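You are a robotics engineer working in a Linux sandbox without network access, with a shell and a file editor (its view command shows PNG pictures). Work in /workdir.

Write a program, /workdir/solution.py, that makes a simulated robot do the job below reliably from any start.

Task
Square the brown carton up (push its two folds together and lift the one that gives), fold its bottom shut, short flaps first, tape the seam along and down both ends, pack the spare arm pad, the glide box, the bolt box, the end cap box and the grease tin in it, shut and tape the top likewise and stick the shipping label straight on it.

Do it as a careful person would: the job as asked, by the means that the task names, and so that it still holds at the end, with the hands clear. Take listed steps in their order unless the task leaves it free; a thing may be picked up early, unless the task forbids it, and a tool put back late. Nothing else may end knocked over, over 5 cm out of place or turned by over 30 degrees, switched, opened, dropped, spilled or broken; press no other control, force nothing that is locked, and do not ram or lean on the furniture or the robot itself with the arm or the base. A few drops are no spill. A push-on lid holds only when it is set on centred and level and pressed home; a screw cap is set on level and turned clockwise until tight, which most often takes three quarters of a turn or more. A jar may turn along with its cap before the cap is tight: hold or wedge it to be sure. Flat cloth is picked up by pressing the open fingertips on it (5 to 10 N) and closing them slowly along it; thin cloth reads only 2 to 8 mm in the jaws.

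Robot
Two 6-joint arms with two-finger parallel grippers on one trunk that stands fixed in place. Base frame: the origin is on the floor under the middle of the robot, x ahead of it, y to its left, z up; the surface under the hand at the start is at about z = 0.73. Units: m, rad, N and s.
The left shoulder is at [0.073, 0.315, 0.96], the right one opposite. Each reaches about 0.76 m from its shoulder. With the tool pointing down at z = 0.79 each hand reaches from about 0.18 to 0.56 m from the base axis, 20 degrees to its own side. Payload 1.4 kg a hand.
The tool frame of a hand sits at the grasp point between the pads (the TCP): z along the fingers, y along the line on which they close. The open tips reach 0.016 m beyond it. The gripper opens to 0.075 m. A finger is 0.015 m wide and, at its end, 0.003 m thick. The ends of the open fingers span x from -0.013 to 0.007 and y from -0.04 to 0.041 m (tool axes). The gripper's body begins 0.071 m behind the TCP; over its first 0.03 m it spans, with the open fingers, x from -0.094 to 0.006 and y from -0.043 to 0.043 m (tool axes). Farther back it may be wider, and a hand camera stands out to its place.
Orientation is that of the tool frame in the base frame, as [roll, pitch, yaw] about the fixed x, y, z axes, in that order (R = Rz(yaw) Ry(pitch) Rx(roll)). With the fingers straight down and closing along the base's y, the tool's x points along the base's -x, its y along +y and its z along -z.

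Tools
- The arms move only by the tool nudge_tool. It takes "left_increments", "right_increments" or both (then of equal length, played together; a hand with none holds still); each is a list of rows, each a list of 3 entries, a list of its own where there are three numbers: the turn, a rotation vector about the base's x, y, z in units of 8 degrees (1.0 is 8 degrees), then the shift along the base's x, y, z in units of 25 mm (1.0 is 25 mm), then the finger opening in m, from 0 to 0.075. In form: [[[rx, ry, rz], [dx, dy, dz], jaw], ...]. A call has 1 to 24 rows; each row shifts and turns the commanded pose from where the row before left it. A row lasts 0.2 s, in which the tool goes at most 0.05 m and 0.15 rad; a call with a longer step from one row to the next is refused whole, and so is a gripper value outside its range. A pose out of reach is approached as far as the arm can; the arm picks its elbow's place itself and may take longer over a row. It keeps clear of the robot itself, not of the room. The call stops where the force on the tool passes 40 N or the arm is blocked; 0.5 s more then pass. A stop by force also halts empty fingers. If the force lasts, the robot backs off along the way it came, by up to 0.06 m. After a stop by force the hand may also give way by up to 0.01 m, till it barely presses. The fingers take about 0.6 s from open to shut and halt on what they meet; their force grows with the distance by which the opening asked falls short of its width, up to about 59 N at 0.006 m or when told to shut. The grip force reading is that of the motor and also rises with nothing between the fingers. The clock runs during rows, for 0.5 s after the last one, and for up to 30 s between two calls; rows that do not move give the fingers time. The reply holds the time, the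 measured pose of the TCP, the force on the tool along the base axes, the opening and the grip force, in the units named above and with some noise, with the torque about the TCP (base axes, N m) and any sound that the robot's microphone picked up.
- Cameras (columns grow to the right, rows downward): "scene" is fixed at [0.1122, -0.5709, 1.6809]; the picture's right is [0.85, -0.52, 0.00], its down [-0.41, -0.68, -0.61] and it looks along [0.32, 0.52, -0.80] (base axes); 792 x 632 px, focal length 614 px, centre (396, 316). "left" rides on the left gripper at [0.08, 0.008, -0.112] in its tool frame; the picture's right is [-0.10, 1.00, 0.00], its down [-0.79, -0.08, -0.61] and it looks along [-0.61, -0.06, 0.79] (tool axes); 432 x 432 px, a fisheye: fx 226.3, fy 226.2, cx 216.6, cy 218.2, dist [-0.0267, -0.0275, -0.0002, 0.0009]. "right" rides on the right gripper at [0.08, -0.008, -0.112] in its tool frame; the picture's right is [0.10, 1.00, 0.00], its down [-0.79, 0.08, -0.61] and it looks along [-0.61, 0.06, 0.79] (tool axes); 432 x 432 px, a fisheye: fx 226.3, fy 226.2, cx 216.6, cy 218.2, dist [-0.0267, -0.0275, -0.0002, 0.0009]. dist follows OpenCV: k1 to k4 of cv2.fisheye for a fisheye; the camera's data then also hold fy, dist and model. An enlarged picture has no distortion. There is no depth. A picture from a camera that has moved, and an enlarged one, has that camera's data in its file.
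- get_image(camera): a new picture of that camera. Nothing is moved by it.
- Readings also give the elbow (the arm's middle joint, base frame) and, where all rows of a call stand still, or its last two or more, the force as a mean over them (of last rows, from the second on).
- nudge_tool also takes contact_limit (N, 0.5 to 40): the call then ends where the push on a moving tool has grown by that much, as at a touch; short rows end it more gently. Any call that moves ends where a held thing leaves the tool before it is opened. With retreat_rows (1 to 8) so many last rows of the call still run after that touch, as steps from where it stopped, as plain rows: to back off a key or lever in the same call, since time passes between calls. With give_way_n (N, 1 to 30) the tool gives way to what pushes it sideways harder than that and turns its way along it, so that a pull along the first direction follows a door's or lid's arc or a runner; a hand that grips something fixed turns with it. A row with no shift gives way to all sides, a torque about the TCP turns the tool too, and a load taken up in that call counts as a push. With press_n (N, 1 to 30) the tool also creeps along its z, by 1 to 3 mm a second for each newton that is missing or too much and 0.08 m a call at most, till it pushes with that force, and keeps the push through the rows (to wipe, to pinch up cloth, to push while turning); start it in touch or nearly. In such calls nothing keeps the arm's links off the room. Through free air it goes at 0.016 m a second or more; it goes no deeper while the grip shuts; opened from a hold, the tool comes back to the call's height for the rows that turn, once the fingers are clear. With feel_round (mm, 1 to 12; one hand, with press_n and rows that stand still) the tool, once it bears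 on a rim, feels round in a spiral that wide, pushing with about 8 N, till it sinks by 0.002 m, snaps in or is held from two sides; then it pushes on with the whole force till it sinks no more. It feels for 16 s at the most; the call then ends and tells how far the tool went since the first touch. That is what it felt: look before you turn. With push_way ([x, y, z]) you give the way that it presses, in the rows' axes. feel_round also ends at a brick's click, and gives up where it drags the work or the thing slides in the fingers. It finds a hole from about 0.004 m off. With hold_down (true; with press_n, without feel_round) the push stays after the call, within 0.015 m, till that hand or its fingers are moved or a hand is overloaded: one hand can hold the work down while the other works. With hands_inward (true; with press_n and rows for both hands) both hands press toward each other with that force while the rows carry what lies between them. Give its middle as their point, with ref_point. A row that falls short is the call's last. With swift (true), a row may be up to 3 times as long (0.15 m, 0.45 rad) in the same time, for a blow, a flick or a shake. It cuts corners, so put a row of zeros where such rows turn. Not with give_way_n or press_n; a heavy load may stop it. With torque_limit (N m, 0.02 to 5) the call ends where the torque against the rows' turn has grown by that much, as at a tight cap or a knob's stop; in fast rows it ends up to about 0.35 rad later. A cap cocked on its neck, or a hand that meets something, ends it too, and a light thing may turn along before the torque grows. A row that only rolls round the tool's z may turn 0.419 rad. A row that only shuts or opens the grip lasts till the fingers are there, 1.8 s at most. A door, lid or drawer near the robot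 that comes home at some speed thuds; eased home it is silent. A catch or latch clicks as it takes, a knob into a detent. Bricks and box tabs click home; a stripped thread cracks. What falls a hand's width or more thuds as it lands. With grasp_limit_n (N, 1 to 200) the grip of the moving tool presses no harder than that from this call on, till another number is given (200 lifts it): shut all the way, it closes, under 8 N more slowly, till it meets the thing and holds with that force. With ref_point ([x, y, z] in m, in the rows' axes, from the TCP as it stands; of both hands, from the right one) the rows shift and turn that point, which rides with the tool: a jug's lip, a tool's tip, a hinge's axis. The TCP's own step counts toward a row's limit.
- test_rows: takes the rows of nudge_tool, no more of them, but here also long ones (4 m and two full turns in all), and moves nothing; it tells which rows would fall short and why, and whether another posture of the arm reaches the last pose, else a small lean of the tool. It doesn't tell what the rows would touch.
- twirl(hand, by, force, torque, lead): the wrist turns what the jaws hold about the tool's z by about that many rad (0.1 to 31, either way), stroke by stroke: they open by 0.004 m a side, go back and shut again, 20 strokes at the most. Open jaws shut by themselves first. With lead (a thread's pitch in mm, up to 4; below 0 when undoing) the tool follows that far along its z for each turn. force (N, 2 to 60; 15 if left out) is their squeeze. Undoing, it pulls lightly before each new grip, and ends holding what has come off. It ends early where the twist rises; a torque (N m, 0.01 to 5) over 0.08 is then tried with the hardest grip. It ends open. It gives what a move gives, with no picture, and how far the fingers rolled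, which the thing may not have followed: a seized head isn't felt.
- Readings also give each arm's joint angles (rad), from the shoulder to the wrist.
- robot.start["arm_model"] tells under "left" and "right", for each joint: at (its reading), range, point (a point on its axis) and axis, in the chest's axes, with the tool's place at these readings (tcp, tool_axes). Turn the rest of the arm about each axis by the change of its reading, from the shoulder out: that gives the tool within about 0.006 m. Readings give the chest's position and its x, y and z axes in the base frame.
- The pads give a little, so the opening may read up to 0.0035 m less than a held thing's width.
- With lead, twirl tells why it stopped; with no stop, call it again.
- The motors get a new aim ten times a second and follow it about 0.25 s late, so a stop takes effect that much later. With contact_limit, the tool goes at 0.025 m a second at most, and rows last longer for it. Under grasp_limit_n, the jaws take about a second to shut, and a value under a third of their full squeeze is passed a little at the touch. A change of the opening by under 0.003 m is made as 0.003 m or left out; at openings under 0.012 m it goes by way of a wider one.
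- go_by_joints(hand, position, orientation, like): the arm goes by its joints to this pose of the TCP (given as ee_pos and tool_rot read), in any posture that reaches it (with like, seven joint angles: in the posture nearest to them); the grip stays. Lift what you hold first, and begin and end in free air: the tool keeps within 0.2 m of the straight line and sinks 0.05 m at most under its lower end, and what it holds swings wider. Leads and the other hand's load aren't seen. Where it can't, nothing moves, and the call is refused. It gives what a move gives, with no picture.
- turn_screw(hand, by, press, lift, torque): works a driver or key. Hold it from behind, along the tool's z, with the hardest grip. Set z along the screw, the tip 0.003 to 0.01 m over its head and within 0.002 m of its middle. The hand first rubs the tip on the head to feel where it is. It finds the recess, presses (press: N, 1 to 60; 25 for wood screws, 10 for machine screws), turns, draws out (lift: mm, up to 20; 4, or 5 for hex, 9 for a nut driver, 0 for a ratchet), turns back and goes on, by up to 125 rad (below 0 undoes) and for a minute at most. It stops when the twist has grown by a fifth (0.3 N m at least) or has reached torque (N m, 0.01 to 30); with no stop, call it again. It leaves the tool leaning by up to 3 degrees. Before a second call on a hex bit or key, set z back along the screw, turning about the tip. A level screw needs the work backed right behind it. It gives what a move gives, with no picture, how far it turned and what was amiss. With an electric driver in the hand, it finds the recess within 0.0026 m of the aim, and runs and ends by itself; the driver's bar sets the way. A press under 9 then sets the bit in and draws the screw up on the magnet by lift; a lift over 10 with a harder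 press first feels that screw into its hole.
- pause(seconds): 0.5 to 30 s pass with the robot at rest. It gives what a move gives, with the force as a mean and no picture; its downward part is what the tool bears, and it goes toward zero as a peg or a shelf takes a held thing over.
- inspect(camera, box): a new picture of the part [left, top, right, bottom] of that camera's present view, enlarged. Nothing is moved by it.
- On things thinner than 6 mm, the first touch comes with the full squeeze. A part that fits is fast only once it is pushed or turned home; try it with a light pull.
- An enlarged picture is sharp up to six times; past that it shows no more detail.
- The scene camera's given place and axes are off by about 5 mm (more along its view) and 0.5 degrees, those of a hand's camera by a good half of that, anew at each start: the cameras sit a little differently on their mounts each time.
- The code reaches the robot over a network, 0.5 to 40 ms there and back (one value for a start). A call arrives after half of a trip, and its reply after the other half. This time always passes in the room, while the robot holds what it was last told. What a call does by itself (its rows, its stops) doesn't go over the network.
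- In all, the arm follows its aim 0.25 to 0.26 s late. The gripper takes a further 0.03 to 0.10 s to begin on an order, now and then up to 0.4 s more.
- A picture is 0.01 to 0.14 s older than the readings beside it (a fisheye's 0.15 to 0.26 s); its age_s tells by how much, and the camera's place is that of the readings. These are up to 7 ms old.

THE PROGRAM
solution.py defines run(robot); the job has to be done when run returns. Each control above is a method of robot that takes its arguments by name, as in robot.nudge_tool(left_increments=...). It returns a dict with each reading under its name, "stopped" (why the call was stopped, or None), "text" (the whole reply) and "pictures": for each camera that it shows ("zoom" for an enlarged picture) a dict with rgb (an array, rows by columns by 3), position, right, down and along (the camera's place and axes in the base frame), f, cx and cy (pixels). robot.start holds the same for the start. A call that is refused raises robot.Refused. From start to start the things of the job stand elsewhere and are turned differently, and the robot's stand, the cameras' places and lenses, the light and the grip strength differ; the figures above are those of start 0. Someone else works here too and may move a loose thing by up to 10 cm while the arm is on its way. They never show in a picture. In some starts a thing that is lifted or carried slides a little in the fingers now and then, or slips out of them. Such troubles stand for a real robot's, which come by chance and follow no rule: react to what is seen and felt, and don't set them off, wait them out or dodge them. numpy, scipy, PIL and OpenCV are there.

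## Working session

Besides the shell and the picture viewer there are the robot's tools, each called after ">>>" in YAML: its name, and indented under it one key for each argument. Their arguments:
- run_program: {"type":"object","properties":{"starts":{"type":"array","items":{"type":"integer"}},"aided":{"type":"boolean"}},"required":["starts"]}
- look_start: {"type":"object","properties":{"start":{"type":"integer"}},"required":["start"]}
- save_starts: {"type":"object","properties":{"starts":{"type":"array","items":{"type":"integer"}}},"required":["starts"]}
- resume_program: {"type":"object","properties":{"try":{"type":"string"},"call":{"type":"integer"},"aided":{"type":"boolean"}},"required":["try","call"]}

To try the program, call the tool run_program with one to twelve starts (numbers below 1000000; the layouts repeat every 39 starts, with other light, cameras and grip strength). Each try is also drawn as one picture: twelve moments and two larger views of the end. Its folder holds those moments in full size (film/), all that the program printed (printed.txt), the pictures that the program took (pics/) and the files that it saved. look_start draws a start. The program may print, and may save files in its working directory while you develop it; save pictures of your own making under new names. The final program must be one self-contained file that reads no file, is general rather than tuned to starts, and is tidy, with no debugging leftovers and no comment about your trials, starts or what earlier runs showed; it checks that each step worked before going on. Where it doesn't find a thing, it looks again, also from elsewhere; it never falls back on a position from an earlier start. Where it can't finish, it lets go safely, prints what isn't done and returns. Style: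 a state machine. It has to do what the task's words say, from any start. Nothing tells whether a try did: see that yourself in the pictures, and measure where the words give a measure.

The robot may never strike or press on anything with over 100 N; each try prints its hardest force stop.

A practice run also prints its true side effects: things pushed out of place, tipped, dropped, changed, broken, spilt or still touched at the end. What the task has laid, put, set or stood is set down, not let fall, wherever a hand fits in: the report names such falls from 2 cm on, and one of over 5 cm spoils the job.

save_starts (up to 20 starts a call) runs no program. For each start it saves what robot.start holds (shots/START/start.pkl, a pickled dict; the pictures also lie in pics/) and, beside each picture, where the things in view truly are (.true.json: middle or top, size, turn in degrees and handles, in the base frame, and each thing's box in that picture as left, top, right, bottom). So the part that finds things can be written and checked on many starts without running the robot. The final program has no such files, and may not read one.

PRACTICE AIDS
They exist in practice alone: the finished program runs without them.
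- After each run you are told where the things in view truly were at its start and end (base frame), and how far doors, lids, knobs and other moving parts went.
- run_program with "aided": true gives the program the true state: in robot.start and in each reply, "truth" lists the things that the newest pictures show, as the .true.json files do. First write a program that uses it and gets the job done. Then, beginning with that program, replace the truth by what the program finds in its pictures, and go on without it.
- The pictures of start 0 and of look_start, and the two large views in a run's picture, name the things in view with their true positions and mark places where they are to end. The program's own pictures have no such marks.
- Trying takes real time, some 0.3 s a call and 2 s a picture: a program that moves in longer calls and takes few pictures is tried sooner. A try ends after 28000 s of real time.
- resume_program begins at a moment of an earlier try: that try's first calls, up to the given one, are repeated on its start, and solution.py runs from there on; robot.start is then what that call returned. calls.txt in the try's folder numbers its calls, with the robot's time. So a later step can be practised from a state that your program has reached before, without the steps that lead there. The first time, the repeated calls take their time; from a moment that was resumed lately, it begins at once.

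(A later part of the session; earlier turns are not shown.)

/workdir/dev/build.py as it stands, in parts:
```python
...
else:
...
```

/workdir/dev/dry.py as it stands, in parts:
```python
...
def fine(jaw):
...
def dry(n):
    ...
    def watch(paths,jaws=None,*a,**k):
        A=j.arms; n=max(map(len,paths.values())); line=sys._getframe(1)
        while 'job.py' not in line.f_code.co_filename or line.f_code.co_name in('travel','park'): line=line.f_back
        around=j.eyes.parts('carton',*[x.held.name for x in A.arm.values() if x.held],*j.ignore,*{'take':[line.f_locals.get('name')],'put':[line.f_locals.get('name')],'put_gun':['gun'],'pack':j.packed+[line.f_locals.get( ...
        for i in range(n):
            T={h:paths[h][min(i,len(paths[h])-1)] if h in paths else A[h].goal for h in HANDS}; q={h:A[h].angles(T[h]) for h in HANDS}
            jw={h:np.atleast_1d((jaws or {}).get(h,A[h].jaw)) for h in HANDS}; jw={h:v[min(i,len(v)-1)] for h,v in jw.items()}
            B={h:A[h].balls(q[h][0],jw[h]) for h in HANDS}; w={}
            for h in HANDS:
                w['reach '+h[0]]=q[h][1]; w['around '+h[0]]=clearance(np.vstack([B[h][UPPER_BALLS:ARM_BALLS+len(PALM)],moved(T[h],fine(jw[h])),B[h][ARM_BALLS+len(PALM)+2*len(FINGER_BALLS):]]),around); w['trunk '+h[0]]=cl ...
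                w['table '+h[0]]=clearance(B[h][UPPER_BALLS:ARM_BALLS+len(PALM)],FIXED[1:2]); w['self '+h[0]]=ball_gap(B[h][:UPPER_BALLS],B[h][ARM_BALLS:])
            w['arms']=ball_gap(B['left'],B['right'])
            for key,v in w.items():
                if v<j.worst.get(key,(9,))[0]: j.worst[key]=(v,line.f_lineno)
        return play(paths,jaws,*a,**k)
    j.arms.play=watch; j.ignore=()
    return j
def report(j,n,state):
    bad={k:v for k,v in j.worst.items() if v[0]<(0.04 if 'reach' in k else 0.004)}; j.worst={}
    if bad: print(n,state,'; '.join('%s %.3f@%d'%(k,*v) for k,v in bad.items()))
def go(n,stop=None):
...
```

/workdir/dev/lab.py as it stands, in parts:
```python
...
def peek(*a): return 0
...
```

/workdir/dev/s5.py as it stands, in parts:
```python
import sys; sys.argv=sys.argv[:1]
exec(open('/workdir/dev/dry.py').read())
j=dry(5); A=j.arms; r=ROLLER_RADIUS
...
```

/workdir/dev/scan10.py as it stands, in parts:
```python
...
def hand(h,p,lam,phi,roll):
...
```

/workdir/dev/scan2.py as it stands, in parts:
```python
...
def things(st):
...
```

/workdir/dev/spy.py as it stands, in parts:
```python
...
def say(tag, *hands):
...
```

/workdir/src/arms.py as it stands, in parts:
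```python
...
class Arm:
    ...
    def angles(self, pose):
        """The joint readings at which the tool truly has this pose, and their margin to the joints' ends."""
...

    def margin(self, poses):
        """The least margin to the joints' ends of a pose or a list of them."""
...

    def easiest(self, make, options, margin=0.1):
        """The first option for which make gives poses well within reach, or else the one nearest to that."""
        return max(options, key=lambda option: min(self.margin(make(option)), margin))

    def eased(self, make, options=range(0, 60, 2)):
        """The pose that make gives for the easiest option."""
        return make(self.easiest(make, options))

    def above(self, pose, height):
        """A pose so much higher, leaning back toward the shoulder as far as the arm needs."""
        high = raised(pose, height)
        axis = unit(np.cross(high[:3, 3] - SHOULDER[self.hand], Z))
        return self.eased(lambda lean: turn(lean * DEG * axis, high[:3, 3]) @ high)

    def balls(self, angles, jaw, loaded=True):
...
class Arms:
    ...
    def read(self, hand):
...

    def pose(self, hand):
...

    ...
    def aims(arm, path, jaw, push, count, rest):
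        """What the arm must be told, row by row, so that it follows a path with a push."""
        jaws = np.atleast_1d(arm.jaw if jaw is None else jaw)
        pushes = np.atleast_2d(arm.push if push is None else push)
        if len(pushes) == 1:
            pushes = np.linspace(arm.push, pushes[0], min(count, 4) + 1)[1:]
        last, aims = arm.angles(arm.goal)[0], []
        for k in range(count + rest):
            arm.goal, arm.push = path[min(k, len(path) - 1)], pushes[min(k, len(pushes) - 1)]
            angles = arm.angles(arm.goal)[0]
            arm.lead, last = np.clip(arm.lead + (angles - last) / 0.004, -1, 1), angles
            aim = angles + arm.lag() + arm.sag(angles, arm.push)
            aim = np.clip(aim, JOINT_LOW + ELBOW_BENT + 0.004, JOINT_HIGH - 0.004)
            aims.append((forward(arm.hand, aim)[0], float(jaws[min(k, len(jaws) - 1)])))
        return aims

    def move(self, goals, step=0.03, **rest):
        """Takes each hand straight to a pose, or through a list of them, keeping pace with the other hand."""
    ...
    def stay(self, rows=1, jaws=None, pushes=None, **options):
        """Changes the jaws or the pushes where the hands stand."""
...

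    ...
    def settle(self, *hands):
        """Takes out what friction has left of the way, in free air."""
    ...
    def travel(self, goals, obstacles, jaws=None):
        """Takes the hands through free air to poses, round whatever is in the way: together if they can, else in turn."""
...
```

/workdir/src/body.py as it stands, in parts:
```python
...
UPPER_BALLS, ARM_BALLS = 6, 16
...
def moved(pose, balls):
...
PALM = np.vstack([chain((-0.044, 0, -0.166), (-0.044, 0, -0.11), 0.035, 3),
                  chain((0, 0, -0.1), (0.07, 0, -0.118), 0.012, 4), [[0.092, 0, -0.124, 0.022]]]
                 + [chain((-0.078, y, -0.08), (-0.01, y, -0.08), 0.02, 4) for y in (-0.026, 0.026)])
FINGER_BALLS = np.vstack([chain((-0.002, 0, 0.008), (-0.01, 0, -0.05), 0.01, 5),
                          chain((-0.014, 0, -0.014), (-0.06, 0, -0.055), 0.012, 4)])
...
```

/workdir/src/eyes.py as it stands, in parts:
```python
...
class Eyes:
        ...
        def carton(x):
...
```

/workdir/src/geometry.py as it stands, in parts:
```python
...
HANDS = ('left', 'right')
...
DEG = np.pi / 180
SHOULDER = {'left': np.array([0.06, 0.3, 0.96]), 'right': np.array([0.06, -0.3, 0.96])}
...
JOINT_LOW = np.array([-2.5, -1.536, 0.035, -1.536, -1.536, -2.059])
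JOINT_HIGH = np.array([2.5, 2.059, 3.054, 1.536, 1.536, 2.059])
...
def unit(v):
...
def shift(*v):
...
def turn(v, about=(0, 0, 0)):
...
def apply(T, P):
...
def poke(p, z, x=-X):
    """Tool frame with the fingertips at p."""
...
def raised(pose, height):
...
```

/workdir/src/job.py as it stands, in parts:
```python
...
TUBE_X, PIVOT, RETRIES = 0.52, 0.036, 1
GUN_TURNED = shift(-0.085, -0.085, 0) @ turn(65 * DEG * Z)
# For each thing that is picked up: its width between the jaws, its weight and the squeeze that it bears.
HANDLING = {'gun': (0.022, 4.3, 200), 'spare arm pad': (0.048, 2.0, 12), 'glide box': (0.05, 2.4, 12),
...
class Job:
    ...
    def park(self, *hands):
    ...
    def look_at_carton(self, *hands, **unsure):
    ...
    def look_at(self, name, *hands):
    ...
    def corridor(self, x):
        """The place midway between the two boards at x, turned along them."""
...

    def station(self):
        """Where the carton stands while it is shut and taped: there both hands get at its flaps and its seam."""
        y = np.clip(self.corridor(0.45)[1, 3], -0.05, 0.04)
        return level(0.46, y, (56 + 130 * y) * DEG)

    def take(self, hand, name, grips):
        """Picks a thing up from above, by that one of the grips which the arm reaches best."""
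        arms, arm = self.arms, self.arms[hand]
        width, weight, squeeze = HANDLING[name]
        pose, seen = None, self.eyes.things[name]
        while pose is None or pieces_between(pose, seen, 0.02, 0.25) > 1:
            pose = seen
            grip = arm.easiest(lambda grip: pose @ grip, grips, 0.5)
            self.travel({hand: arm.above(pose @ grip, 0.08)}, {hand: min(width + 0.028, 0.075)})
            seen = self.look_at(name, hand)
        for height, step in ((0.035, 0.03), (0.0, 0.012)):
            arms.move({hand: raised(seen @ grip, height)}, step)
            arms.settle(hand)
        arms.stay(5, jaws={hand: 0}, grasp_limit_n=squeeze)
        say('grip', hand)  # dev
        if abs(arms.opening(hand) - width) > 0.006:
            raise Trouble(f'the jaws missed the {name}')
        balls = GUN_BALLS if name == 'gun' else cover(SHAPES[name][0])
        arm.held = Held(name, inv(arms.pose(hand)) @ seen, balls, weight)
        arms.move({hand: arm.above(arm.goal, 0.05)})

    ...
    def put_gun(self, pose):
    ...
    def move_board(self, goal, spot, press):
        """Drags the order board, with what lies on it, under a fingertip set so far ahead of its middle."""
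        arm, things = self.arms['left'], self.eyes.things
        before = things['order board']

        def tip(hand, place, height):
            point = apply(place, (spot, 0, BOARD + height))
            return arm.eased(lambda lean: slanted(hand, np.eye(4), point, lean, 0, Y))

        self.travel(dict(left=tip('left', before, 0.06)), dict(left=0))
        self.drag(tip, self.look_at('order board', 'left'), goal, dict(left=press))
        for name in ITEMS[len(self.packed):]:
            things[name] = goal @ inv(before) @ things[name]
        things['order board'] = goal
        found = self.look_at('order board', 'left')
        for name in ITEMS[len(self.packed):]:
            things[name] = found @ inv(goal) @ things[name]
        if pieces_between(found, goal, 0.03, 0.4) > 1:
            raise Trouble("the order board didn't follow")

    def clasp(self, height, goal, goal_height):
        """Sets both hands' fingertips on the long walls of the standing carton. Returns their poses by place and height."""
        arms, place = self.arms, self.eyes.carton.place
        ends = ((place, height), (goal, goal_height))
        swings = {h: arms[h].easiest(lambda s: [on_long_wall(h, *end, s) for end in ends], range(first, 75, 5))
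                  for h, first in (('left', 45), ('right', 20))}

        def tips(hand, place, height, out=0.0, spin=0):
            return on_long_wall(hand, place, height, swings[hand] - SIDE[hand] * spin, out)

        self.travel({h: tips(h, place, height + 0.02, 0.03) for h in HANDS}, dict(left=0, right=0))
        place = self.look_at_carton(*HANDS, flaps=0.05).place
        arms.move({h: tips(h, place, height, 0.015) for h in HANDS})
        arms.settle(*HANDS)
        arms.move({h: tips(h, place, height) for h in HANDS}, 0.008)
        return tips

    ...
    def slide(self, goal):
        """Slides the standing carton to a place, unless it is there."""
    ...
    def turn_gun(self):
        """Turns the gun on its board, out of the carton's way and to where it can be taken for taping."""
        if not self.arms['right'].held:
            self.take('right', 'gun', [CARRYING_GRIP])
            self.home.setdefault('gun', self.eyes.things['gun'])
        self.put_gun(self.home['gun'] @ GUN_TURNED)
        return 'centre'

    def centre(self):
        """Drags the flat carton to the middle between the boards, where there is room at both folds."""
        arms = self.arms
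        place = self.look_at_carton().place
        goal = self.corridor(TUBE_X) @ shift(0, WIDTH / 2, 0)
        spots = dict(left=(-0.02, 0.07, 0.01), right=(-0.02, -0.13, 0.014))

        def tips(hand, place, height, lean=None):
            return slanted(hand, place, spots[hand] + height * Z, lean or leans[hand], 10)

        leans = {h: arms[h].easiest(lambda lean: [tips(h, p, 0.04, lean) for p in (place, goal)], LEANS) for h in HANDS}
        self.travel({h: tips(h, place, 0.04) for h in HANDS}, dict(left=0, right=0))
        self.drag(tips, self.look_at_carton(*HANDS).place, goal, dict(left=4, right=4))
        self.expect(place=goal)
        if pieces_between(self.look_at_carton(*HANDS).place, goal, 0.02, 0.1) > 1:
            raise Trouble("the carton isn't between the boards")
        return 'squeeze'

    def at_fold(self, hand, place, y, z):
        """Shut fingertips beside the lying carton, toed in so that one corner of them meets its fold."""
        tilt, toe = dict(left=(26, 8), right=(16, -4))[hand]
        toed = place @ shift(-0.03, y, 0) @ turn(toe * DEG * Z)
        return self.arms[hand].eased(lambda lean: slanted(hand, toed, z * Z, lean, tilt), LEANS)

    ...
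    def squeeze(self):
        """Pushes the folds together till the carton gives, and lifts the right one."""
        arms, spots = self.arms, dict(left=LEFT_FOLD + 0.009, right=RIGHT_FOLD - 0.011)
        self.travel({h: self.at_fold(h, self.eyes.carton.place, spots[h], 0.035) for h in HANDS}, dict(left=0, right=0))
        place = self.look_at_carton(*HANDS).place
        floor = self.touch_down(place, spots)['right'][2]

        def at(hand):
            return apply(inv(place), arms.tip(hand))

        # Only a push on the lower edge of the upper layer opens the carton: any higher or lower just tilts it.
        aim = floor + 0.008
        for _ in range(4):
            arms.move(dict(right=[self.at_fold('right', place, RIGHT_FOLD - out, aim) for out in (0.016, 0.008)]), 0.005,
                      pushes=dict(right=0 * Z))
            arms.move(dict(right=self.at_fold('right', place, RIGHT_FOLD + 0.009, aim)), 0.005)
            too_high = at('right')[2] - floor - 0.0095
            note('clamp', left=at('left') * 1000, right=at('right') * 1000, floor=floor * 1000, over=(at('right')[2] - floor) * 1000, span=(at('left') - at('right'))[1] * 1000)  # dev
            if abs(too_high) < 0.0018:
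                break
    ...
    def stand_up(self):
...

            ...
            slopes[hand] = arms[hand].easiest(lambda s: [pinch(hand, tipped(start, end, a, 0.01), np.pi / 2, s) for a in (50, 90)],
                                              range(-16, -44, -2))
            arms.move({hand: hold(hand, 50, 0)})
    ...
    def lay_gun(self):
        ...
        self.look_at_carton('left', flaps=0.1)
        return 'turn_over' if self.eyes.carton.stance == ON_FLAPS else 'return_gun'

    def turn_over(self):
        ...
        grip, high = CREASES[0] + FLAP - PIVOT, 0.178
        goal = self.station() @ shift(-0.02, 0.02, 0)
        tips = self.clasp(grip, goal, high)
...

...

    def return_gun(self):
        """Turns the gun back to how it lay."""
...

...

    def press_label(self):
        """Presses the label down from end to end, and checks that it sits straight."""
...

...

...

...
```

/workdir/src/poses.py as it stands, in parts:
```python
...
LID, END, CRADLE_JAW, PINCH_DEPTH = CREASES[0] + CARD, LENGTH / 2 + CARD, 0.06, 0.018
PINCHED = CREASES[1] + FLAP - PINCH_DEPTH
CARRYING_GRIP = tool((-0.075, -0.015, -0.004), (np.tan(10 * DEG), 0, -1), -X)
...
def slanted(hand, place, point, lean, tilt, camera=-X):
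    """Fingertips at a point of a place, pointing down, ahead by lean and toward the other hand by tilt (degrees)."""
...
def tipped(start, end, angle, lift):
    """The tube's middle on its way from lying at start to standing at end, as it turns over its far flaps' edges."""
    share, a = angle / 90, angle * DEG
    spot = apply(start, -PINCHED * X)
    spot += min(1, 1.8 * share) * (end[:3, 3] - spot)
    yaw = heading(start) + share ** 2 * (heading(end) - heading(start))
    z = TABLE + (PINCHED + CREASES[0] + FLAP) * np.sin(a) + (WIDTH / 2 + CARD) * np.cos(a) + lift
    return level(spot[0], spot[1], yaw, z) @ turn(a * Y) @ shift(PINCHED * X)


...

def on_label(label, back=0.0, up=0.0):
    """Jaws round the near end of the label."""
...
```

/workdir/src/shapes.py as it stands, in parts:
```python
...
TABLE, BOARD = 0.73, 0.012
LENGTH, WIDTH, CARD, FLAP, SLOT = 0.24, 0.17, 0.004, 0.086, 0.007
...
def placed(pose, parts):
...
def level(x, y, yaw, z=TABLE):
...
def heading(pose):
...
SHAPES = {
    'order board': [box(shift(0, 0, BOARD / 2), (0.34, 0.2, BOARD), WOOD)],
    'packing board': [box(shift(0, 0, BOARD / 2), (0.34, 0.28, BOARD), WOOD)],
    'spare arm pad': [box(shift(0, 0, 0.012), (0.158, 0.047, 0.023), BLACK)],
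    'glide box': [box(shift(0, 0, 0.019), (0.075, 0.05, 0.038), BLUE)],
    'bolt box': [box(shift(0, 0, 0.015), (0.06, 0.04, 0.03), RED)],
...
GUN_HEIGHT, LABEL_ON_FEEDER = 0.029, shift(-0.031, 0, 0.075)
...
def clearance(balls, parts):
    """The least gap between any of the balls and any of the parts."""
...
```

```bash
cd /workdir; python3 - <<'E'
s=open('src/poses.py').read()
s=s.replace('''    share, a = angle / 90, angle * DEG
    spot = apply(start, -PINCHED * X)
    spot += min(1, 1.8 * share) * (end[:3, 3] - spot)
    yaw = heading(start) + share ** 2 * (heading(end) - heading(start))
''','''    first, a = apply(start, -PINCHED * X), angle * DEG
    spot = [np.interp(angle, (0, 50, 90), way) for way in zip(first, (0.375, end[1, 3]), end[:2, 3])]
    yaw = np.interp(angle, (0, 50, 90), (heading(start), 0, heading(end)))
''')
s=s[:s.index('def on_label')]+'''def label_grip(slope, yaw):
    """Jaws round the near end of the label, sloping down and turned to the left by so many degrees."""
    return shift(-0.039 * X) @ turn(yaw * DEG * Z) @ poke(0 * X, (1, 0, -np.tan(slope * DEG)), -Y)
'''
open('src/poses.py','w').write(s)

s=open('src/arms.py').read()
s=s.replace('''        high = raised(pose, height)
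        axis = unit(np.cross(high[:3, 3] - SHOULDER[self.hand], Z))
        return self.eased(lambda lean: turn(lean * DEG * axis, high[:3, 3]) @ high)
''','''        return self.leant(raised(pose, height), 0.1, 50)

    def leant(self, pose, margin, most):
        """A pose leaning toward the shoulder about the working point, by as few degrees as give that margin."""
        if self.margin(pose) >= margin:
            return pose
        point = apply(pose, self.point)
        axis = unit(np.cross(point - SHOULDER[self.hand], Z))
        return self.eased(lambda lean: turn(lean * DEG * axis, point) @ pose, np.arange(0, most, 1), margin)
''')
s=s.replace("""        \"\"\"A pose so much higher, leaning back toward the shoulder as far as the arm needs.\"\"\"
""","")
s=s.replace("def eased(self, make, options=range(0, 60, 2)):","def eased(self, make, options=range(0, 60, 2), margin=0.1):").replace("make(self.easiest(make, options))","make(self.easiest(make, options, margin))")
s=s.replace("            angles = arm.angles(arm.goal)[0]\n            arm.lead, last","            arm.goal = arm.leant(arm.goal, 0.03, 12)\n            angles = arm.angles(arm.goal)[0]\n            arm.lead, last")
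s=s.replace("""        return max(options, key=lambda option: min(self.margin(make(option)), margin))
""","""        margins = []
        for option in options:
            margins.append(self.margin(make(option)))
            if margins[-1] >= margin:
                break
        return options[int(np.argmax(margins))]
""")
open('src/arms.py','w').write(s)

s=open('src/job.py').read()
s=s.replace('''    def station(self):
        """Where the carton stands while it is shut and taped: there both hands get at its flaps and its seam."""
        y = np.clip(self.corridor(0.45)[1, 3], -0.05, 0.04)
        return level(0.46, y, (56 + 130 * y) * DEG)
''','''    def station(self):
        """Where the carton stands while it is shut and taped: there both hands get at its flaps and its seam."""
        x, y = 0.46 if self.packed else 0.405, np.clip(self.corridor(0.45)[1, 3], -0.05, 0.04)
        return level(x, y, (54 + 130 * y) * DEG)
''')
s=s.replace("range(-16, -44, -2))","sorted(range(-40, 12, 4), key=lambda s: abs(s + 24)))")
s=s.replace("range(first, 75, 5))\n                  for h","sorted(range(-40, 75, 5), key=lambda s: abs(s - first)))\n                  for h")
s=s.replace("0.065","0.08")
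s=s.replace("goal = self.station() @ shift(-0.02, 0.02, 0)","goal = self.station()")
s=s.replace("else 'return_gun'","else 'turn_carton'")
a=s.index('    def return_gun(self)'); b=s.index('    def press_label')
s=s[:a]+'''    def turn_carton(self):
        """Turns the carton's seam toward the robot, as the label will lie in the hand."""
        y = np.clip(self.corridor(0.48)[1, 3], -0.06, 0.04)
        self.slide(level(0.48, y, (98 + 100 * y) * DEG))
        self.park('left')
        return 'return_gun'

    def return_gun(self):
        """Turns the gun back to how it lay."""
        if not self.arms['right'].held:
            self.take('right', 'gun', [CARRYING_GRIP])
        self.put_gun(self.home['gun'])
        return 'label'

    def label(self):
        """Draws the label off its feeder and lays it on the carton, beside the seam."""
        arms, eyes, label = self.arms, self.eyes, self.eyes.things['label']

        def spot():
            return eyes.carton.centre() @ shift(-0.04, 0, LID) @ turn(-np.pi / 2 * Z)

        def at(label, back, up, grip):
            return label @ shift(-back, 0, up) @ grip

        grips = [label_grip(slope, yaw) for slope in (20, 28, 36, 44) for yaw in (0, -8, -16, 8)]
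        grip = arms['right'].easiest(lambda grip: [at(label, 0.045, 0.01, grip), at(spot(), 0.04, 0.01, grip)], grips)
        self.travel(dict(right=at(label, 0.045, 0.02, grip)), dict(right=0.03))
        label = self.look_at('label', 'right')
        for back in (0.03, 0.0):
            arms.move(dict(right=at(label, back, 0, grip)), 0.01)
            arms.settle('right')
        arms.stay(5, jaws=dict(right=0), grasp_limit_n=20)
        say('pinch', 'right')  # dev
        arms.move(dict(right=[at(label, 0.02, 0.015, grip), at(label, 0.04, 0.04, grip)]), 0.008)
        arms.move(dict(right=at(label, 0.04, 0.11, grip)))
        arms.move(dict(right=at(spot(), 0, 0.095, grip)))
        self.look_at_carton('right')
        arms.move(dict(right=at(spot(), 0, 0.07, grip)))
        arms.settle('right')
        peek('over', 0.15)  # dev
        arms.move(dict(right=at(spot(), 0, 0.007, grip)), 0.008)
        peek('down', 0.15)  # dev
        arms.stay(3, jaws=dict(right=0.008))
        arms.move(dict(right=[at(spot(), 0.03, 0.01, grip), at(spot(), 0.04, 0.06, grip)]), 0.008)
        eyes.things['label'] = spot()
        return 'press_label'

'''+s[b:]
open('src/job.py','w').write(s)

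s=open('dev/dry.py').read()
s=s.replace("""                if v<j.worst.get(key,(9,))[0]: j.worst[key]=(v,line.f_lineno)
""","""                if v<j.worst.get(key,(9,))[0]:
                    why=''; h={'l':'left','r':'right'}.get(key[-1])
                    if 'reach' in key: d=np.r_[q[h][0]-JOINT_LOW,JOINT_HIGH-q[h][0]]; why=' %s%d'%('-+'[d.argmin()//6],d.argmin()%6) if d.min()<v+1e-6 else ' far'
                    if 'around' in key and v<0.004: b=pts[h]; near=min((k for k in j.eyes.things if any(p.pose is not None and np.allclose(p.pose,placed(j.eyes.things[k],SHAPES[k])[0].pose) for p in around)),key=lambda k:clearance(b,placed(j.eyes.things[k],SHAPES[k]))); why=' '+near[:7]
                    j.worst[key]=(v,line.f_lineno,why)
""")
s=s.replace("w['around '+h[0]]=clearance(np.vstack([B[h][UPPER_BALLS:ARM_BALLS+len(PALM)],moved(T[h],fine(jw[h])),B[h][ARM_BALLS+len(PALM)+2*len(FINGER_BALLS):]]),around);","pts[h]=np.vstack([B[h][UPPER_BALLS:ARM_BALLS+len(PALM)],moved(T[h],fine(jw[h])),B[h][ARM_BALLS+len(PALM)+2*len(FINGER_BALLS):]]); w['around '+h[0]]=clearance(pts[h],around);")
s=s.replace("for h in HANDS}; w={}","for h in HANDS}; w={}; pts={}").replace("%.3f@%d'","%.3f@%d%s'")
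s=s.replace("'put':[line.f_locals.get('name')]","'put':[line.f_locals.get('name')]+(['packing board'] if line.f_locals.get('name')=='gun' else [])")
open('dev/dry.py','w').write(s)
E
cat > dev/dd <<'E'
#!/bin/bash
export OMP_NUM_THREADS=1 OPENBLAS_NUM_THREADS=1; cd /workdir
echo ${@:-0 1 2 3 4 5 6 7 8 9 10 11 12 13 14 15 16 17 18 19} | tr ' ' '\n' | xargs -P2 -I{} sh -c 'python3 dev/dry.py {} > /tmp/dry_{}.txt 2>&1'
for n in ${@:-0 1 2 3 4 5 6 7 8 9 10 11 12 13 14 15 16 17 18 19}; do grep -v calls /tmp/dry_$n.txt | uniq; done
E
chmod +x dev/dd; time dev/dd
```

```text
1 squeeze around r 0.003@246 gun
1 stand_up reach l 0.036@365 +3
2 squeeze around l 0.001@276 end cap; around r -0.010@263 gun
2 square_up around l 0.002@246 end cap; around r 0.001@316 gun
2 stand_up reach l -0.008@365 +3
3 squeeze around l 0.002@276 grease ; around r 0.000@246 gun
3 square_up around l 0.004@246 end cap
3 stand_up reach l 0.039@365 +3
4 squeeze around r -0.002@246 gun
4 stand_up reach l -0.008@365 +3
5 squeeze around r 0.001@246 gun
5 stand_up reach l 0.001@365 +3
6 squeeze around l -0.001@294 grease ; around r -0.009@263 gun
6 square_up around l -0.001@246 grease ; around r 0.003@316 gun
7 survey around r 0.003@198 gun
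7 stand_up reach l -0.008@365 +3
8 squeeze around l -0.001@276 grease ; around r -0.001@246 gun
8 square_up around l -0.001@246 grease 
8 stand_up reach l -0.008@365 +3
9 squeeze around l -0.007@276 end cap; around r -0.003@246 gun
9 square_up around l -0.006@246 end cap
10 squeeze around l 0.000@246 spare a; around r -0.003@246 gun
10 square_up around l 0.000@246 spare a
10 stand_up reach l -0.008@365 +3
11 squeeze around l 0.002@276 spare a; around r -0.004@246 gun
11 stand_up reach l -0.008@365 +3
12 squeeze around l -0.005@276 spare a; around r -0.008@246 gun
12 square_up around l -0.004@246 spare a
12 stand_up reach l -0.008@365 +3
13 squeeze around r 0.002@246 gun
13 stand_up reach l -0.008@365 +3
14 squeeze around r 0.003@246 gun
14 square_up reach r 0.005@335 +3
14 stand_up reach l 0.016@365 +3
14 tape reach r -0.258@68 far
14 lay_gun reach r 0.033@82 far
14 tape reach r -0.258@68 far
14 lay_gun reach r 0.033@82 far
14 turn_carton reach r 0.005@169 +3
15 fetch_board reach l -0.086@109 +5
16 stand_up reach l -0.008@365 +3
18 stand_up reach l -0.008@365 +3
19 squeeze around r 0.001@246 gun
19 fetch_board reach l -0.013@109 +5
real	2m26.540s
user	4m40.458s
sys	0m0.764s
```

```bash
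cd /workdir; python3 - <<'E'
s=open('src/job.py').read()
s=s.replace("GUN_TURNED = shift(-0.085, -0.085, 0) @ turn(65 * DEG * Z)\n","")
s=s.replace("self.home['gun'] @ GUN_TURNED","self.gun_rest()")
s=s.replace('''    def take(self, hand''','''    def gun_rest(self):
        """Where the gun lies between its uses: on its board and across the arm, so that it can be taken either way round."""
        spot = apply(self.eyes.things['packing board'], (-0.11, 0.02, BOARD + GUN_HEIGHT))
        bearing = np.arctan2(*(spot - SHOULDER['right'])[1::-1])
        return level(spot[0], spot[1], bearing + 68 * DEG, spot[2]) @ shift(-SHAPES['gun'][0].pose[:3, 3] * [1, 1, 0])

    def take(self, hand''')
s=s.replace("shift(0, WIDTH / 2, 0)","shift(0, WIDTH / 2 - 0.004, 0)").replace("left=(26, 8)","left=(24, 8)").replace("for out in (0.016, 0.008)","for out in (0.013, 0.008)").replace("RIGHT_FOLD - 0.011","RIGHT_FOLD - 0.01").replace("LEFT_FOLD + 0.009","LEFT_FOLD + 0.008")
s=s.replace('''        def tip(hand, place, height):
            point = apply(place, (spot, 0, BOARD + height))
            return arm.eased(lambda lean: slanted(hand, np.eye(4), point, lean, 0, Y))
''','''        def tip(hand, place, height):
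            point = apply(place, (spot, 0, BOARD + height))
            return arm.eased(lambda lean: slanted(hand, np.eye(4), point, lean, 0, Y if goal[1, 3] < 0.33 else -Y))
''')
s=s.replace("return arm.eased(lambda lean: slanted(hand, np.eye(4), point, lean, 0, Y if","return arm.eased(lambda lean: slanted(hand, np.eye(4), point, lean, 0, Y if")
s=s.replace("""        arm, things = self.arms['left'], self.eyes.things
        before = things['order board']
""","""        arm, things = self.arms['left'], self.eyes.things
        before = things['order board']
        spot *= np.sign(before[0, 0])
""")
open('src/job.py','w').write(s)
E
dev/dd 2 6 7 9 10 12 14 15 19
```

```text
2 squeeze around l 0.001@282 end cap; around r -0.001@252 packing
2 square_up around l 0.003@252 end cap
2 stand_up reach l -0.008@371 +3
6 squeeze around l 0.001@282 grease ; around r -0.005@252 gun
6 square_up around r 0.002@322 gun
7 survey around r 0.003@204 gun
7 stand_up reach l -0.008@371 +3
9 squeeze around l -0.003@300 end cap; around r -0.004@269 gun
9 square_up around l -0.001@252 end cap
10 squeeze around l 0.003@300 spare a
10 stand_up reach l -0.008@371 +3
12 squeeze around l -0.003@282 spare a; around r -0.001@252 packing
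12 square_up around l -0.001@252 spare a
12 stand_up reach l -0.008@371 +3
14 square_up reach r 0.005@341 +3
14 stand_up reach l 0.016@371 +3
14 turn_carton reach r 0.005@175 +3
15 squeeze around r 0.003@252 gun
19 turn_gun around r -0.000@99 label
19 squeeze around r -0.009@269 gun
19 square_up around r -0.006@322 gun
19 tape around r 0.000@73 label
19 lay_gun around r 0.001@92 label
19 turn_over around r 0.003@175 gun
19 tape around r 0.000@73 label
19 lay_gun around r 0.001@92 label
19 return_gun around r -0.000@73 label
```

```bash
cd /workdir; python3 dev/build.py
```

```text
(no output)
```

>>> run_program:
  starts: [5,6,12,14]
  aided: true

```text
start 5: the program ran to its end; ended at 228 s after 165 calls; force stops 0; side effects: none; picture: runs/064_start5/film.png
truly, at the start (base frame, m): brown carton middle [0.44, 0.025, 0.732], turned -90.0 degrees; spare arm pad middle [0.52, 0.318, 0.754], turned 90.0 degrees; brown carton inside top [0.395, 0.025, 0.818], turned -90.0 degrees; glide box middle [0.73, 0.278, 0.761], turned 90.0 degrees; bolt box middle [0.635, 0.273, 0.757], turned 90.0 degrees; end cap box middle [0.73, 0.373, 0.759], turned 180.0 degrees; grease tin middle [0.625, 0.368, 0.757], turned 90.0 degrees; shipping label middle [0.535, -0.515, 0.817], turned -90.0 degrees; brown carton back bottom flap middle [0.346, -0.145, 0.742], turned to 0.0 degrees (shut 90.0, open 0.0); brown carton front bottom flap middle [0.346, 0.025, 0.732], turned to 0.0 degrees (shut 90.0, open 0.0); brown carton back wall middle [0.44, -0.145, 0.742], turned to 178.0 degrees (shut 90.0, open 0.0); brown carton left bottom flap middle [0.35, 0.06, 0.739], turned to 0.0 degrees (shut 90.0, open 0.0); brown carton left wall middle [0.44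, 0.06, 0.739], turned to 2.0 degrees (shut 90.0, open 0.0); brown carton back top flap middle [0.534, -0.145, 0.742], turned to 0.0 degrees (shut 90.0, open 0.0); brown carton front top flap middle [0.534, 0.025, 0.732], turned to 0.0 degrees (shut 90.0, open 0.0); brown carton left top flap middle [0.53, 0.06, 0.739], turned to 0.0 degrees (shut 90.0, open 0.0)
truly, at the end (base frame, m): brown carton middle [0.517, 0.05, 0.732], turned -95.0 degrees; spare arm pad middle [0.52, 0.318, 0.754], turned 90.0 degrees; brown carton inside top [0.472, 0.054, 0.818], turned -95.0 degrees; glide box middle [0.73, 0.278, 0.761], turned 90.0 degrees; bolt box middle [0.635, 0.273, 0.757], turned 90.0 degrees; end cap box middle [0.73, 0.373, 0.759], turned 180.0 degrees; grease tin middle [0.625, 0.368, 0.757], turned 90.0 degrees; shipping label middle [0.535, -0.515, 0.817], turned -90.0 degrees; red tape gun middle [0.394, -0.457, 0.771], turned 49.0 degrees; packing board middle [0.52, -0.445, 0.736], turned -90.0 degrees; label feeder middle [0.561, -0.515, 0.779], turned -90.0 degrees; teal work t-shirt middle [0.477, 0.622, 0.774], its own corners (two of the hem, then the upper outer ends) [[0.383, 0.614, 0.734], [0.488, 0.642, 0.732], [0.397, 0.494, 0.742], [0.408, 0.682, 0.731]], the middle of its top edge [0.588, 0.59, 0.734], 12% lying open; brown carton right bottom flap middle [0.41, -0.135, 0.776], turned to -0.0 degrees (shut 90.0, open 0.0); brown carton back bottom flap middle [0.41, -0.087, 0.824], turned to 0.0 degrees (shut 90.0, open 0.0); brown carton right wall middle [0.5, -0.143, 0.776], turned to 31.2 degrees (shut 90.0, open 0.0); brown carton left bottom flap middle [0.431, 0.106, 0.779], turned to 0.0 degrees (shut 90.0, open 0.0)
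truly, parts that move: brown carton back bottom flap turns from 90 (shut) to 0 (open) degrees: 0 at the start, 0 to 0 on the way, 0 at the end; brown carton front bottom flap turns from 90 (shut) to 0 (open) degrees: 0 at the start, 0 to 0.2 on the way, 0.2 at the end; brown carton back wall turns from 90 (shut) to 0 (open) degrees: 178 at the start, 92.5 to 178 on the way, 148.8 at the end; brown carton left bottom flap turns from 90 (shut) to 0 (open) degrees: 0 at the start, 0 to 0 on the way, 0 at the end; brown carton left wall turns from 90 (shut) to 0 (open) degrees: 2 at the start, 2 to 87.5 on the way, 31.2 at the end; brown carton back top flap turns from 90 (shut) to 0 (open) degrees: 0 at the start, 0 to 0 on the way, 0 at the end; brown carton front top flap turns from 90 (shut) to 0 (open) degrees: 0 at the start, 0 to 0.9 on the way, 0.9 at the end; brown carton left top flap turns from 90 (shut) to 0 (open) degrees: 0 at the start, 0 to 0 on the way, 0 at the end
square_up: the carton doesn't stay square
square_up: the carton doesn't stay square

start 6: the program ran to its end; ended at 275 s after 196 calls; force stops 0; side effects: none; picture: runs/064_start6/film.png
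truly, at the start (base frame, m): brown carton middle [0.397, 0.182, 0.732], turned -86.0 degrees; spare arm pad middle [0.6, 0.438, 0.754], turned -93.0 degrees; brown carton inside top [0.353, 0.179, 0.818], turned -86.0 degrees; glide box middle [0.393, 0.49, 0.761], turned -93.0 degrees; bolt box middle [0.488, 0.49, 0.757], turned -93.0 degrees; end cap box middle [0.388, 0.395, 0.759], turned -3.0 degrees; grease tin middle [0.493, 0.394, 0.757], turned -93.0 degrees; shipping label middle [0.533, -0.332, 0.817], turned -88.0 degrees; brown carton back bottom flap middle [0.316, 0.005, 0.742], turned to 0.0 degrees (shut 90.0, open 0.0); brown carton right bottom flap middle [0.323, -0.029, 0.735], turned to -0.0 degrees (shut 90.0, open 0.0); brown carton back wall middle [0.41, 0.012, 0.742], turned to 178.0 degrees (shut 90.0, open 0.0); brown carton front bottom flap middle [0.303, 0.175, 0.732], turned to 0.0 degrees (shut 90.0, open 0.0); brown carton right wall middle [0.412, -0.023, 0.735], turned to 2.0 degrees (shut 90.0, open 0.0); brown carton left bottom flap middle [0.305, 0.21, 0.739], turned to 0.0 degrees (shut 90.0, open 0.0); order board middle [0.506, 0.444, 0.736], turned -93.0 degrees; brown carton left wall middle [0.394, 0.217, 0.739], turned to 2.0 degrees (shut 90.0, open 0.0)
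truly, at the end (base frame, m): brown carton middle [0.52, 0.056, 0.732], turned -93.0 degrees; spare arm pad middle [0.6, 0.438, 0.754], turned -93.0 degrees; glide box middle [0.393, 0.49, 0.761], turned -93.0 degrees; bolt box middle [0.488, 0.49, 0.757], turned -93.0 degrees; end cap box middle [0.388, 0.395, 0.759], turned -3.0 degrees; grease tin middle [0.493, 0.394, 0.757], turned -93.0 degrees; shipping label middle [0.533, -0.332, 0.817], turned -88.0 degrees; red tape gun middle [0.399, -0.286, 0.771], turned 74.0 degrees; order board middle [0.506, 0.444, 0.736], turned -93.0 degrees; label feeder middle [0.559, -0.331, 0.779], turned -88.0 degrees; brown carton left bottom flap middle [0.435, 0.147, 0.812], turned to 0.2 degrees (shut 90.0, open 0.0); packing board middle [0.516, -0.262, 0.736], turned -88.0 degrees; brown carton left wall middle [0.525, 0.143, 0.812], turned to 65.6 degrees (shut 90.0, open 0.0); brown carton right bottom flap middle [0.423, -0.096, 0.81], turned to -0.0 degrees (shut 90.0, open 0.0); brown carton right wall middle [0.513, -0.101, 0.81], turned to 65.6 degrees (shut 90.0, open 0.0); teal work t-shirt middle [0.477, 0.772, 0.774], its own corners (two of the hem, then the upper outer ends) [[0.383, 0.764, 0.734], [0.488, 0.792, 0.732], [0.397, 0.644, 0.742], [0.408, 0.832, 0.731]], the middle of its top edge [0.588, 0.74, 0.734], 12% lying open
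truly, parts that move: brown carton back bottom flap turns from 90 (shut) to 0 (open) degrees: 0 at the start, -0.3 to 0 on the way, -0.3 at the end; brown carton right bottom flap turns from 90 (shut) to 0 (open) degrees: -0 at the start, -0 to -0 on the way, -0 at the end; brown carton back wall turns from 90 (shut) to 0 (open) degrees: 178 at the start, 45 to 178 on the way, 114.4 at the end; brown carton front bottom flap turns from 90 (shut) to 0 (open) degrees: 0 at the start, 0 to 0.4 on the way, 0.4 at the end; brown carton right wall turns from 90 (shut) to 0 (open) degrees: 2 at the start, 2 to 135 on the way, 65.6 at the end; brown carton left bottom flap turns from 90 (shut) to 0 (open) degrees: 0 at the start, 0 to 0.2 on the way, 0.2 at the end; brown carton left wall turns from 90 (shut) to 0 (open) degrees: 2 at the start, 2 to 135 on the way, 65.6 at the end; brown carton left top flap turns from 90 (shut) to 0 (open) degrees: 0 at the start, 0 to 0 on the way, 0 at the end
square_up: the carton doesn't stay square
stand_up: a flap slipped out of the jaws
stand_up: a flap slipped out of the jaws

start 12: the program ran to its end; ended at 245 s after 187 calls; force stops 0; side effects: none; picture: runs/064_start12/film.png
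truly, at the start (base frame, m): brown carton middle [0.377, -0.034, 0.732], turned -86.0 degrees; spare arm pad middle [0.523, 0.229, 0.754], turned -98.0 degrees; brown carton inside top [0.333, -0.038, 0.818], turned -86.0 degrees; glide box middle [0.321, 0.297, 0.761], turned -98.0 degrees; bolt box middle [0.416, 0.289, 0.757], turned -98.0 degrees; end cap box middle [0.308, 0.203, 0.759], turned -8.0 degrees; grease tin middle [0.413, 0.194, 0.757], turned -98.0 degrees; shipping label middle [0.487, -0.537, 0.817], turned -84.0 degrees; brown carton back bottom flap middle [0.296, -0.211, 0.742], turned to 0.0 degrees (shut 90.0, open 0.0); brown carton front bottom flap middle [0.283, -0.041, 0.732], turned to 0.0 degrees (shut 90.0, open 0.0); order board middle [0.429, 0.242, 0.736], turned -98.0 degrees; brown carton back wall middle [0.39, -0.204, 0.742], turned to 178.0 degrees (shut 90.0, open 0.0); brown carton left bottom flap middle [0.285, -0.006, 0.739], turned to 0.0 degrees (shut 90.0, open 0.0); brown carton left wall middle [0.374, 0.001, 0.739], turned to 2.0 degrees (shut 90.0, open 0.0); brown carton back top flap middle [0.483, -0.197, 0.742], turned to 0.0 degrees (shut 90.0, open 0.0); brown carton front top flap middle [0.471, -0.027, 0.732], turned to 0.0 degrees (shut 90.0, open 0.0)
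truly, at the end (base frame, m): brown carton middle [0.536, 0.001, 0.732], turned -93.0 degrees; spare arm pad middle [0.524, 0.233, 0.754], turned -97.0 degrees; brown carton inside top [0.491, 0.004, 0.818], turned -93.0 degrees; glide box middle [0.321, 0.297, 0.761], turned -98.0 degrees; bolt box middle [0.416, 0.29, 0.757], turned -98.0 degrees; end cap box middle [0.308, 0.203, 0.759], turned -8.0 degrees; grease tin middle [0.413, 0.194, 0.757], turned -98.0 degrees; shipping label middle [0.487, -0.537, 0.817], turned -84.0 degrees; red tape gun middle [0.332, -0.486, 0.771], turned 40.0 degrees; teal work t-shirt middle [0.427, 0.572, 0.774], its own corners (two of the hem, then the upper outer ends) [[0.333, 0.564, 0.734], [0.438, 0.592, 0.732], [0.347, 0.444, 0.742], [0.358, 0.632, 0.731]], the middle of its top edge [0.538, 0.54, 0.734], 12% lying open; packing board middle [0.465, -0.469, 0.736], turned -84.0 degrees; label feeder middle [0.513, -0.534, 0.779], turned -84.0 degrees; order board middle [0.43, 0.243, 0.736], turned -98.0 degrees; brown carton right bottom flap middle [0.434, -0.187, 0.775], turned to -0.0 degrees (shut 90.0, open 0.0); brown carton back bottom flap middle [0.433, -0.14, 0.822], turned to 0.0 degrees (shut 90.0, open 0.0); brown carton back wall middle [0.527, -0.145, 0.822], turned to 149.5 degrees (shut 90.0, open 0.0)
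truly, parts that move: brown carton back bottom flap turns from 90 (shut) to 0 (open) degrees: 0 at the start, 0 to 0 on the way, 0 at the end; brown carton front bottom flap turns from 90 (shut) to 0 (open) degrees: 0 at the start, 0 to 0.2 on the way, 0.2 at the end; brown carton back wall turns from 90 (shut) to 0 (open) degrees: 178 at the start, 91.8 to 178 on the way, 149.5 at the end; brown carton left bottom flap turns from 90 (shut) to 0 (open) degrees: 0 at the start, 0 to 0.1 on the way, 0.1 at the end; brown carton left wall turns from 90 (shut) to 0 (open) degrees: 2 at the start, 2 to 88.2 on the way, 30.5 at the end; brown carton back top flap turns from 90 (shut) to 0 (open) degrees: 0 at the start, 0 to 0.1 on the way, 0.1 at the end; brown carton front top flap turns from 90 (shut) to 0 (open) degrees: 0 at the start, 0 to 0.7 on the way, 0.7 at the end; brown carton right bottom flap turns from 90 (shut) to 0 (open) degrees: -0 at the start, -0 to -0 on the way, -0 at the end
centre: the carton isn't between the boards
square_up: the carton doesn't stay square
square_up: the carton doesn't stay square

start 14: the program ran to its end; ended at 277 s after 209 calls; force stops 0; side effects: none; picture: runs/064_start14/film.png
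truly, at the start (base frame, m): brown carton middle [0.472, 0.072, 0.732], turned -99.0 degrees; spare arm pad middle [0.409, 0.364, 0.754], turned 84.0 degrees; brown carton inside top [0.428, 0.08, 0.818], turned -99.0 degrees; glide box middle [0.614, 0.302, 0.761], turned 84.0 degrees; bolt box middle [0.519, 0.307, 0.757], turned 84.0 degrees; end cap box middle [0.624, 0.397, 0.759], turned 174.0 degrees; grease tin middle [0.519, 0.403, 0.757], turned 84.0 degrees; shipping label middle [0.632, -0.49, 0.817], turned -74.0 degrees; brown carton back bottom flap middle [0.351, -0.08, 0.742], turned to 0.0 degrees (shut 90.0, open 0.0); brown carton right bottom flap middle [0.349, -0.115, 0.735], turned to -0.0 degrees (shut 90.0, open 0.0); brown carton front bottom flap middle [0.379, 0.088, 0.732], turned to 0.0 degrees (shut 90.0, open 0.0); brown carton left bottom flap middle [0.389, 0.122, 0.739], turned to 0.0 degrees (shut 90.0, open 0.0); brown carton back wall middle [0.444, -0.095, 0.742], turned to 178.0 degrees (shut 90.0, open 0.0); brown carton right wall middle [0.438, -0.13, 0.735], turned to 2.0 degrees (shut 90.0, open 0.0); teal work t-shirt middle [0.477, 0.672, 0.774], its own corners (two of the hem, then the upper outer ends) [[0.383, 0.664, 0.734], [0.488, 0.692, 0.732], [0.397, 0.544, 0.742], [0.408, 0.732, 0.731]], the middle of its top edge [0.588, 0.64, 0.734], 12% lying open; brown carton left wall middle [0.477, 0.107, 0.739], turned to 2.0 degrees (shut 90.0, open 0.0)
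truly, at the end (base frame, m): brown carton middle [0.516, 0.07, 0.732], turned -90.0 degrees; spare arm pad middle [0.409, 0.364, 0.754], turned 84.0 degrees; brown carton inside top [0.471, 0.069, 0.818], turned -90.0 degrees; glide box middle [0.614, 0.302, 0.761], turned 84.0 degrees; bolt box middle [0.519, 0.307, 0.757], turned 84.0 degrees; end cap box middle [0.624, 0.397, 0.759], turned 174.0 degrees; grease tin middle [0.519, 0.403, 0.757], turned 84.0 degrees; shipping label middle [0.632, -0.49, 0.817], turned -74.0 degrees; red tape gun middle [0.469, -0.465, 0.771], turned 50.0 degrees; order board middle [0.504, 0.354, 0.736], turned 84.0 degrees; teal work t-shirt middle [0.477, 0.672, 0.774], its own corners (two of the hem, then the upper outer ends) [[0.383, 0.664, 0.734], [0.488, 0.692, 0.732], [0.397, 0.544, 0.742], [0.408, 0.732, 0.731]], the middle of its top edge [0.588, 0.64, 0.734], 12% lying open; packing board middle [0.599, -0.426, 0.736], turned -74.0 degrees; brown carton right bottom flap middle [0.427, -0.126, 0.774], turned to -0.0 degrees (shut 90.0, open 0.0); brown carton left bottom flap middle [0.426, 0.116, 0.777], turned to 0.2 degrees (shut 90.0, open 0.0); brown carton back bottom flap middle [0.423, -0.079, 0.819], turned to 0.4 degrees (shut 90.0, open 0.0); label feeder middle [0.657, -0.483, 0.779], turned -74.0 degrees
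truly, parts that move: brown carton back bottom flap turns from 90 (shut) to 0 (open) degrees: 0 at the start, 0 to 0.4 on the way, 0.4 at the end; brown carton right bottom flap turns from 90 (shut) to 0 (open) degrees: -0 at the start, -0 to -0 on the way, -0 at the end; brown carton front bottom flap turns from 90 (shut) to 0 (open) degrees: 0 at the start, 0 to 0.2 on the way, 0.2 at the end; brown carton left bottom flap turns from 90 (shut) to 0 (open) degrees: 0 at the start, 0 to 0.2 on the way, 0.2 at the end; brown carton back wall turns from 90 (shut) to 0 (open) degrees: 178 at the start, 92.6 to 178 on the way, 150.7 at the end; brown carton right wall turns from 90 (shut) to 0 (open) degrees: 2 at the start, 2 to 87.4 on the way, 29.3 at the end; brown carton left wall turns from 90 (shut) to 0 (open) degrees: 2 at the start, 2 to 87.4 on the way, 29.3 at the end; brown carton back top flap turns from 90 (shut) to 0 (open) degrees: 0 at the start, 0 to 0.4 on the way, 0.4 at the end
squeeze: the carton didn't give
square_up: the carton doesn't stay square
square_up: the carton doesn't stay square
```

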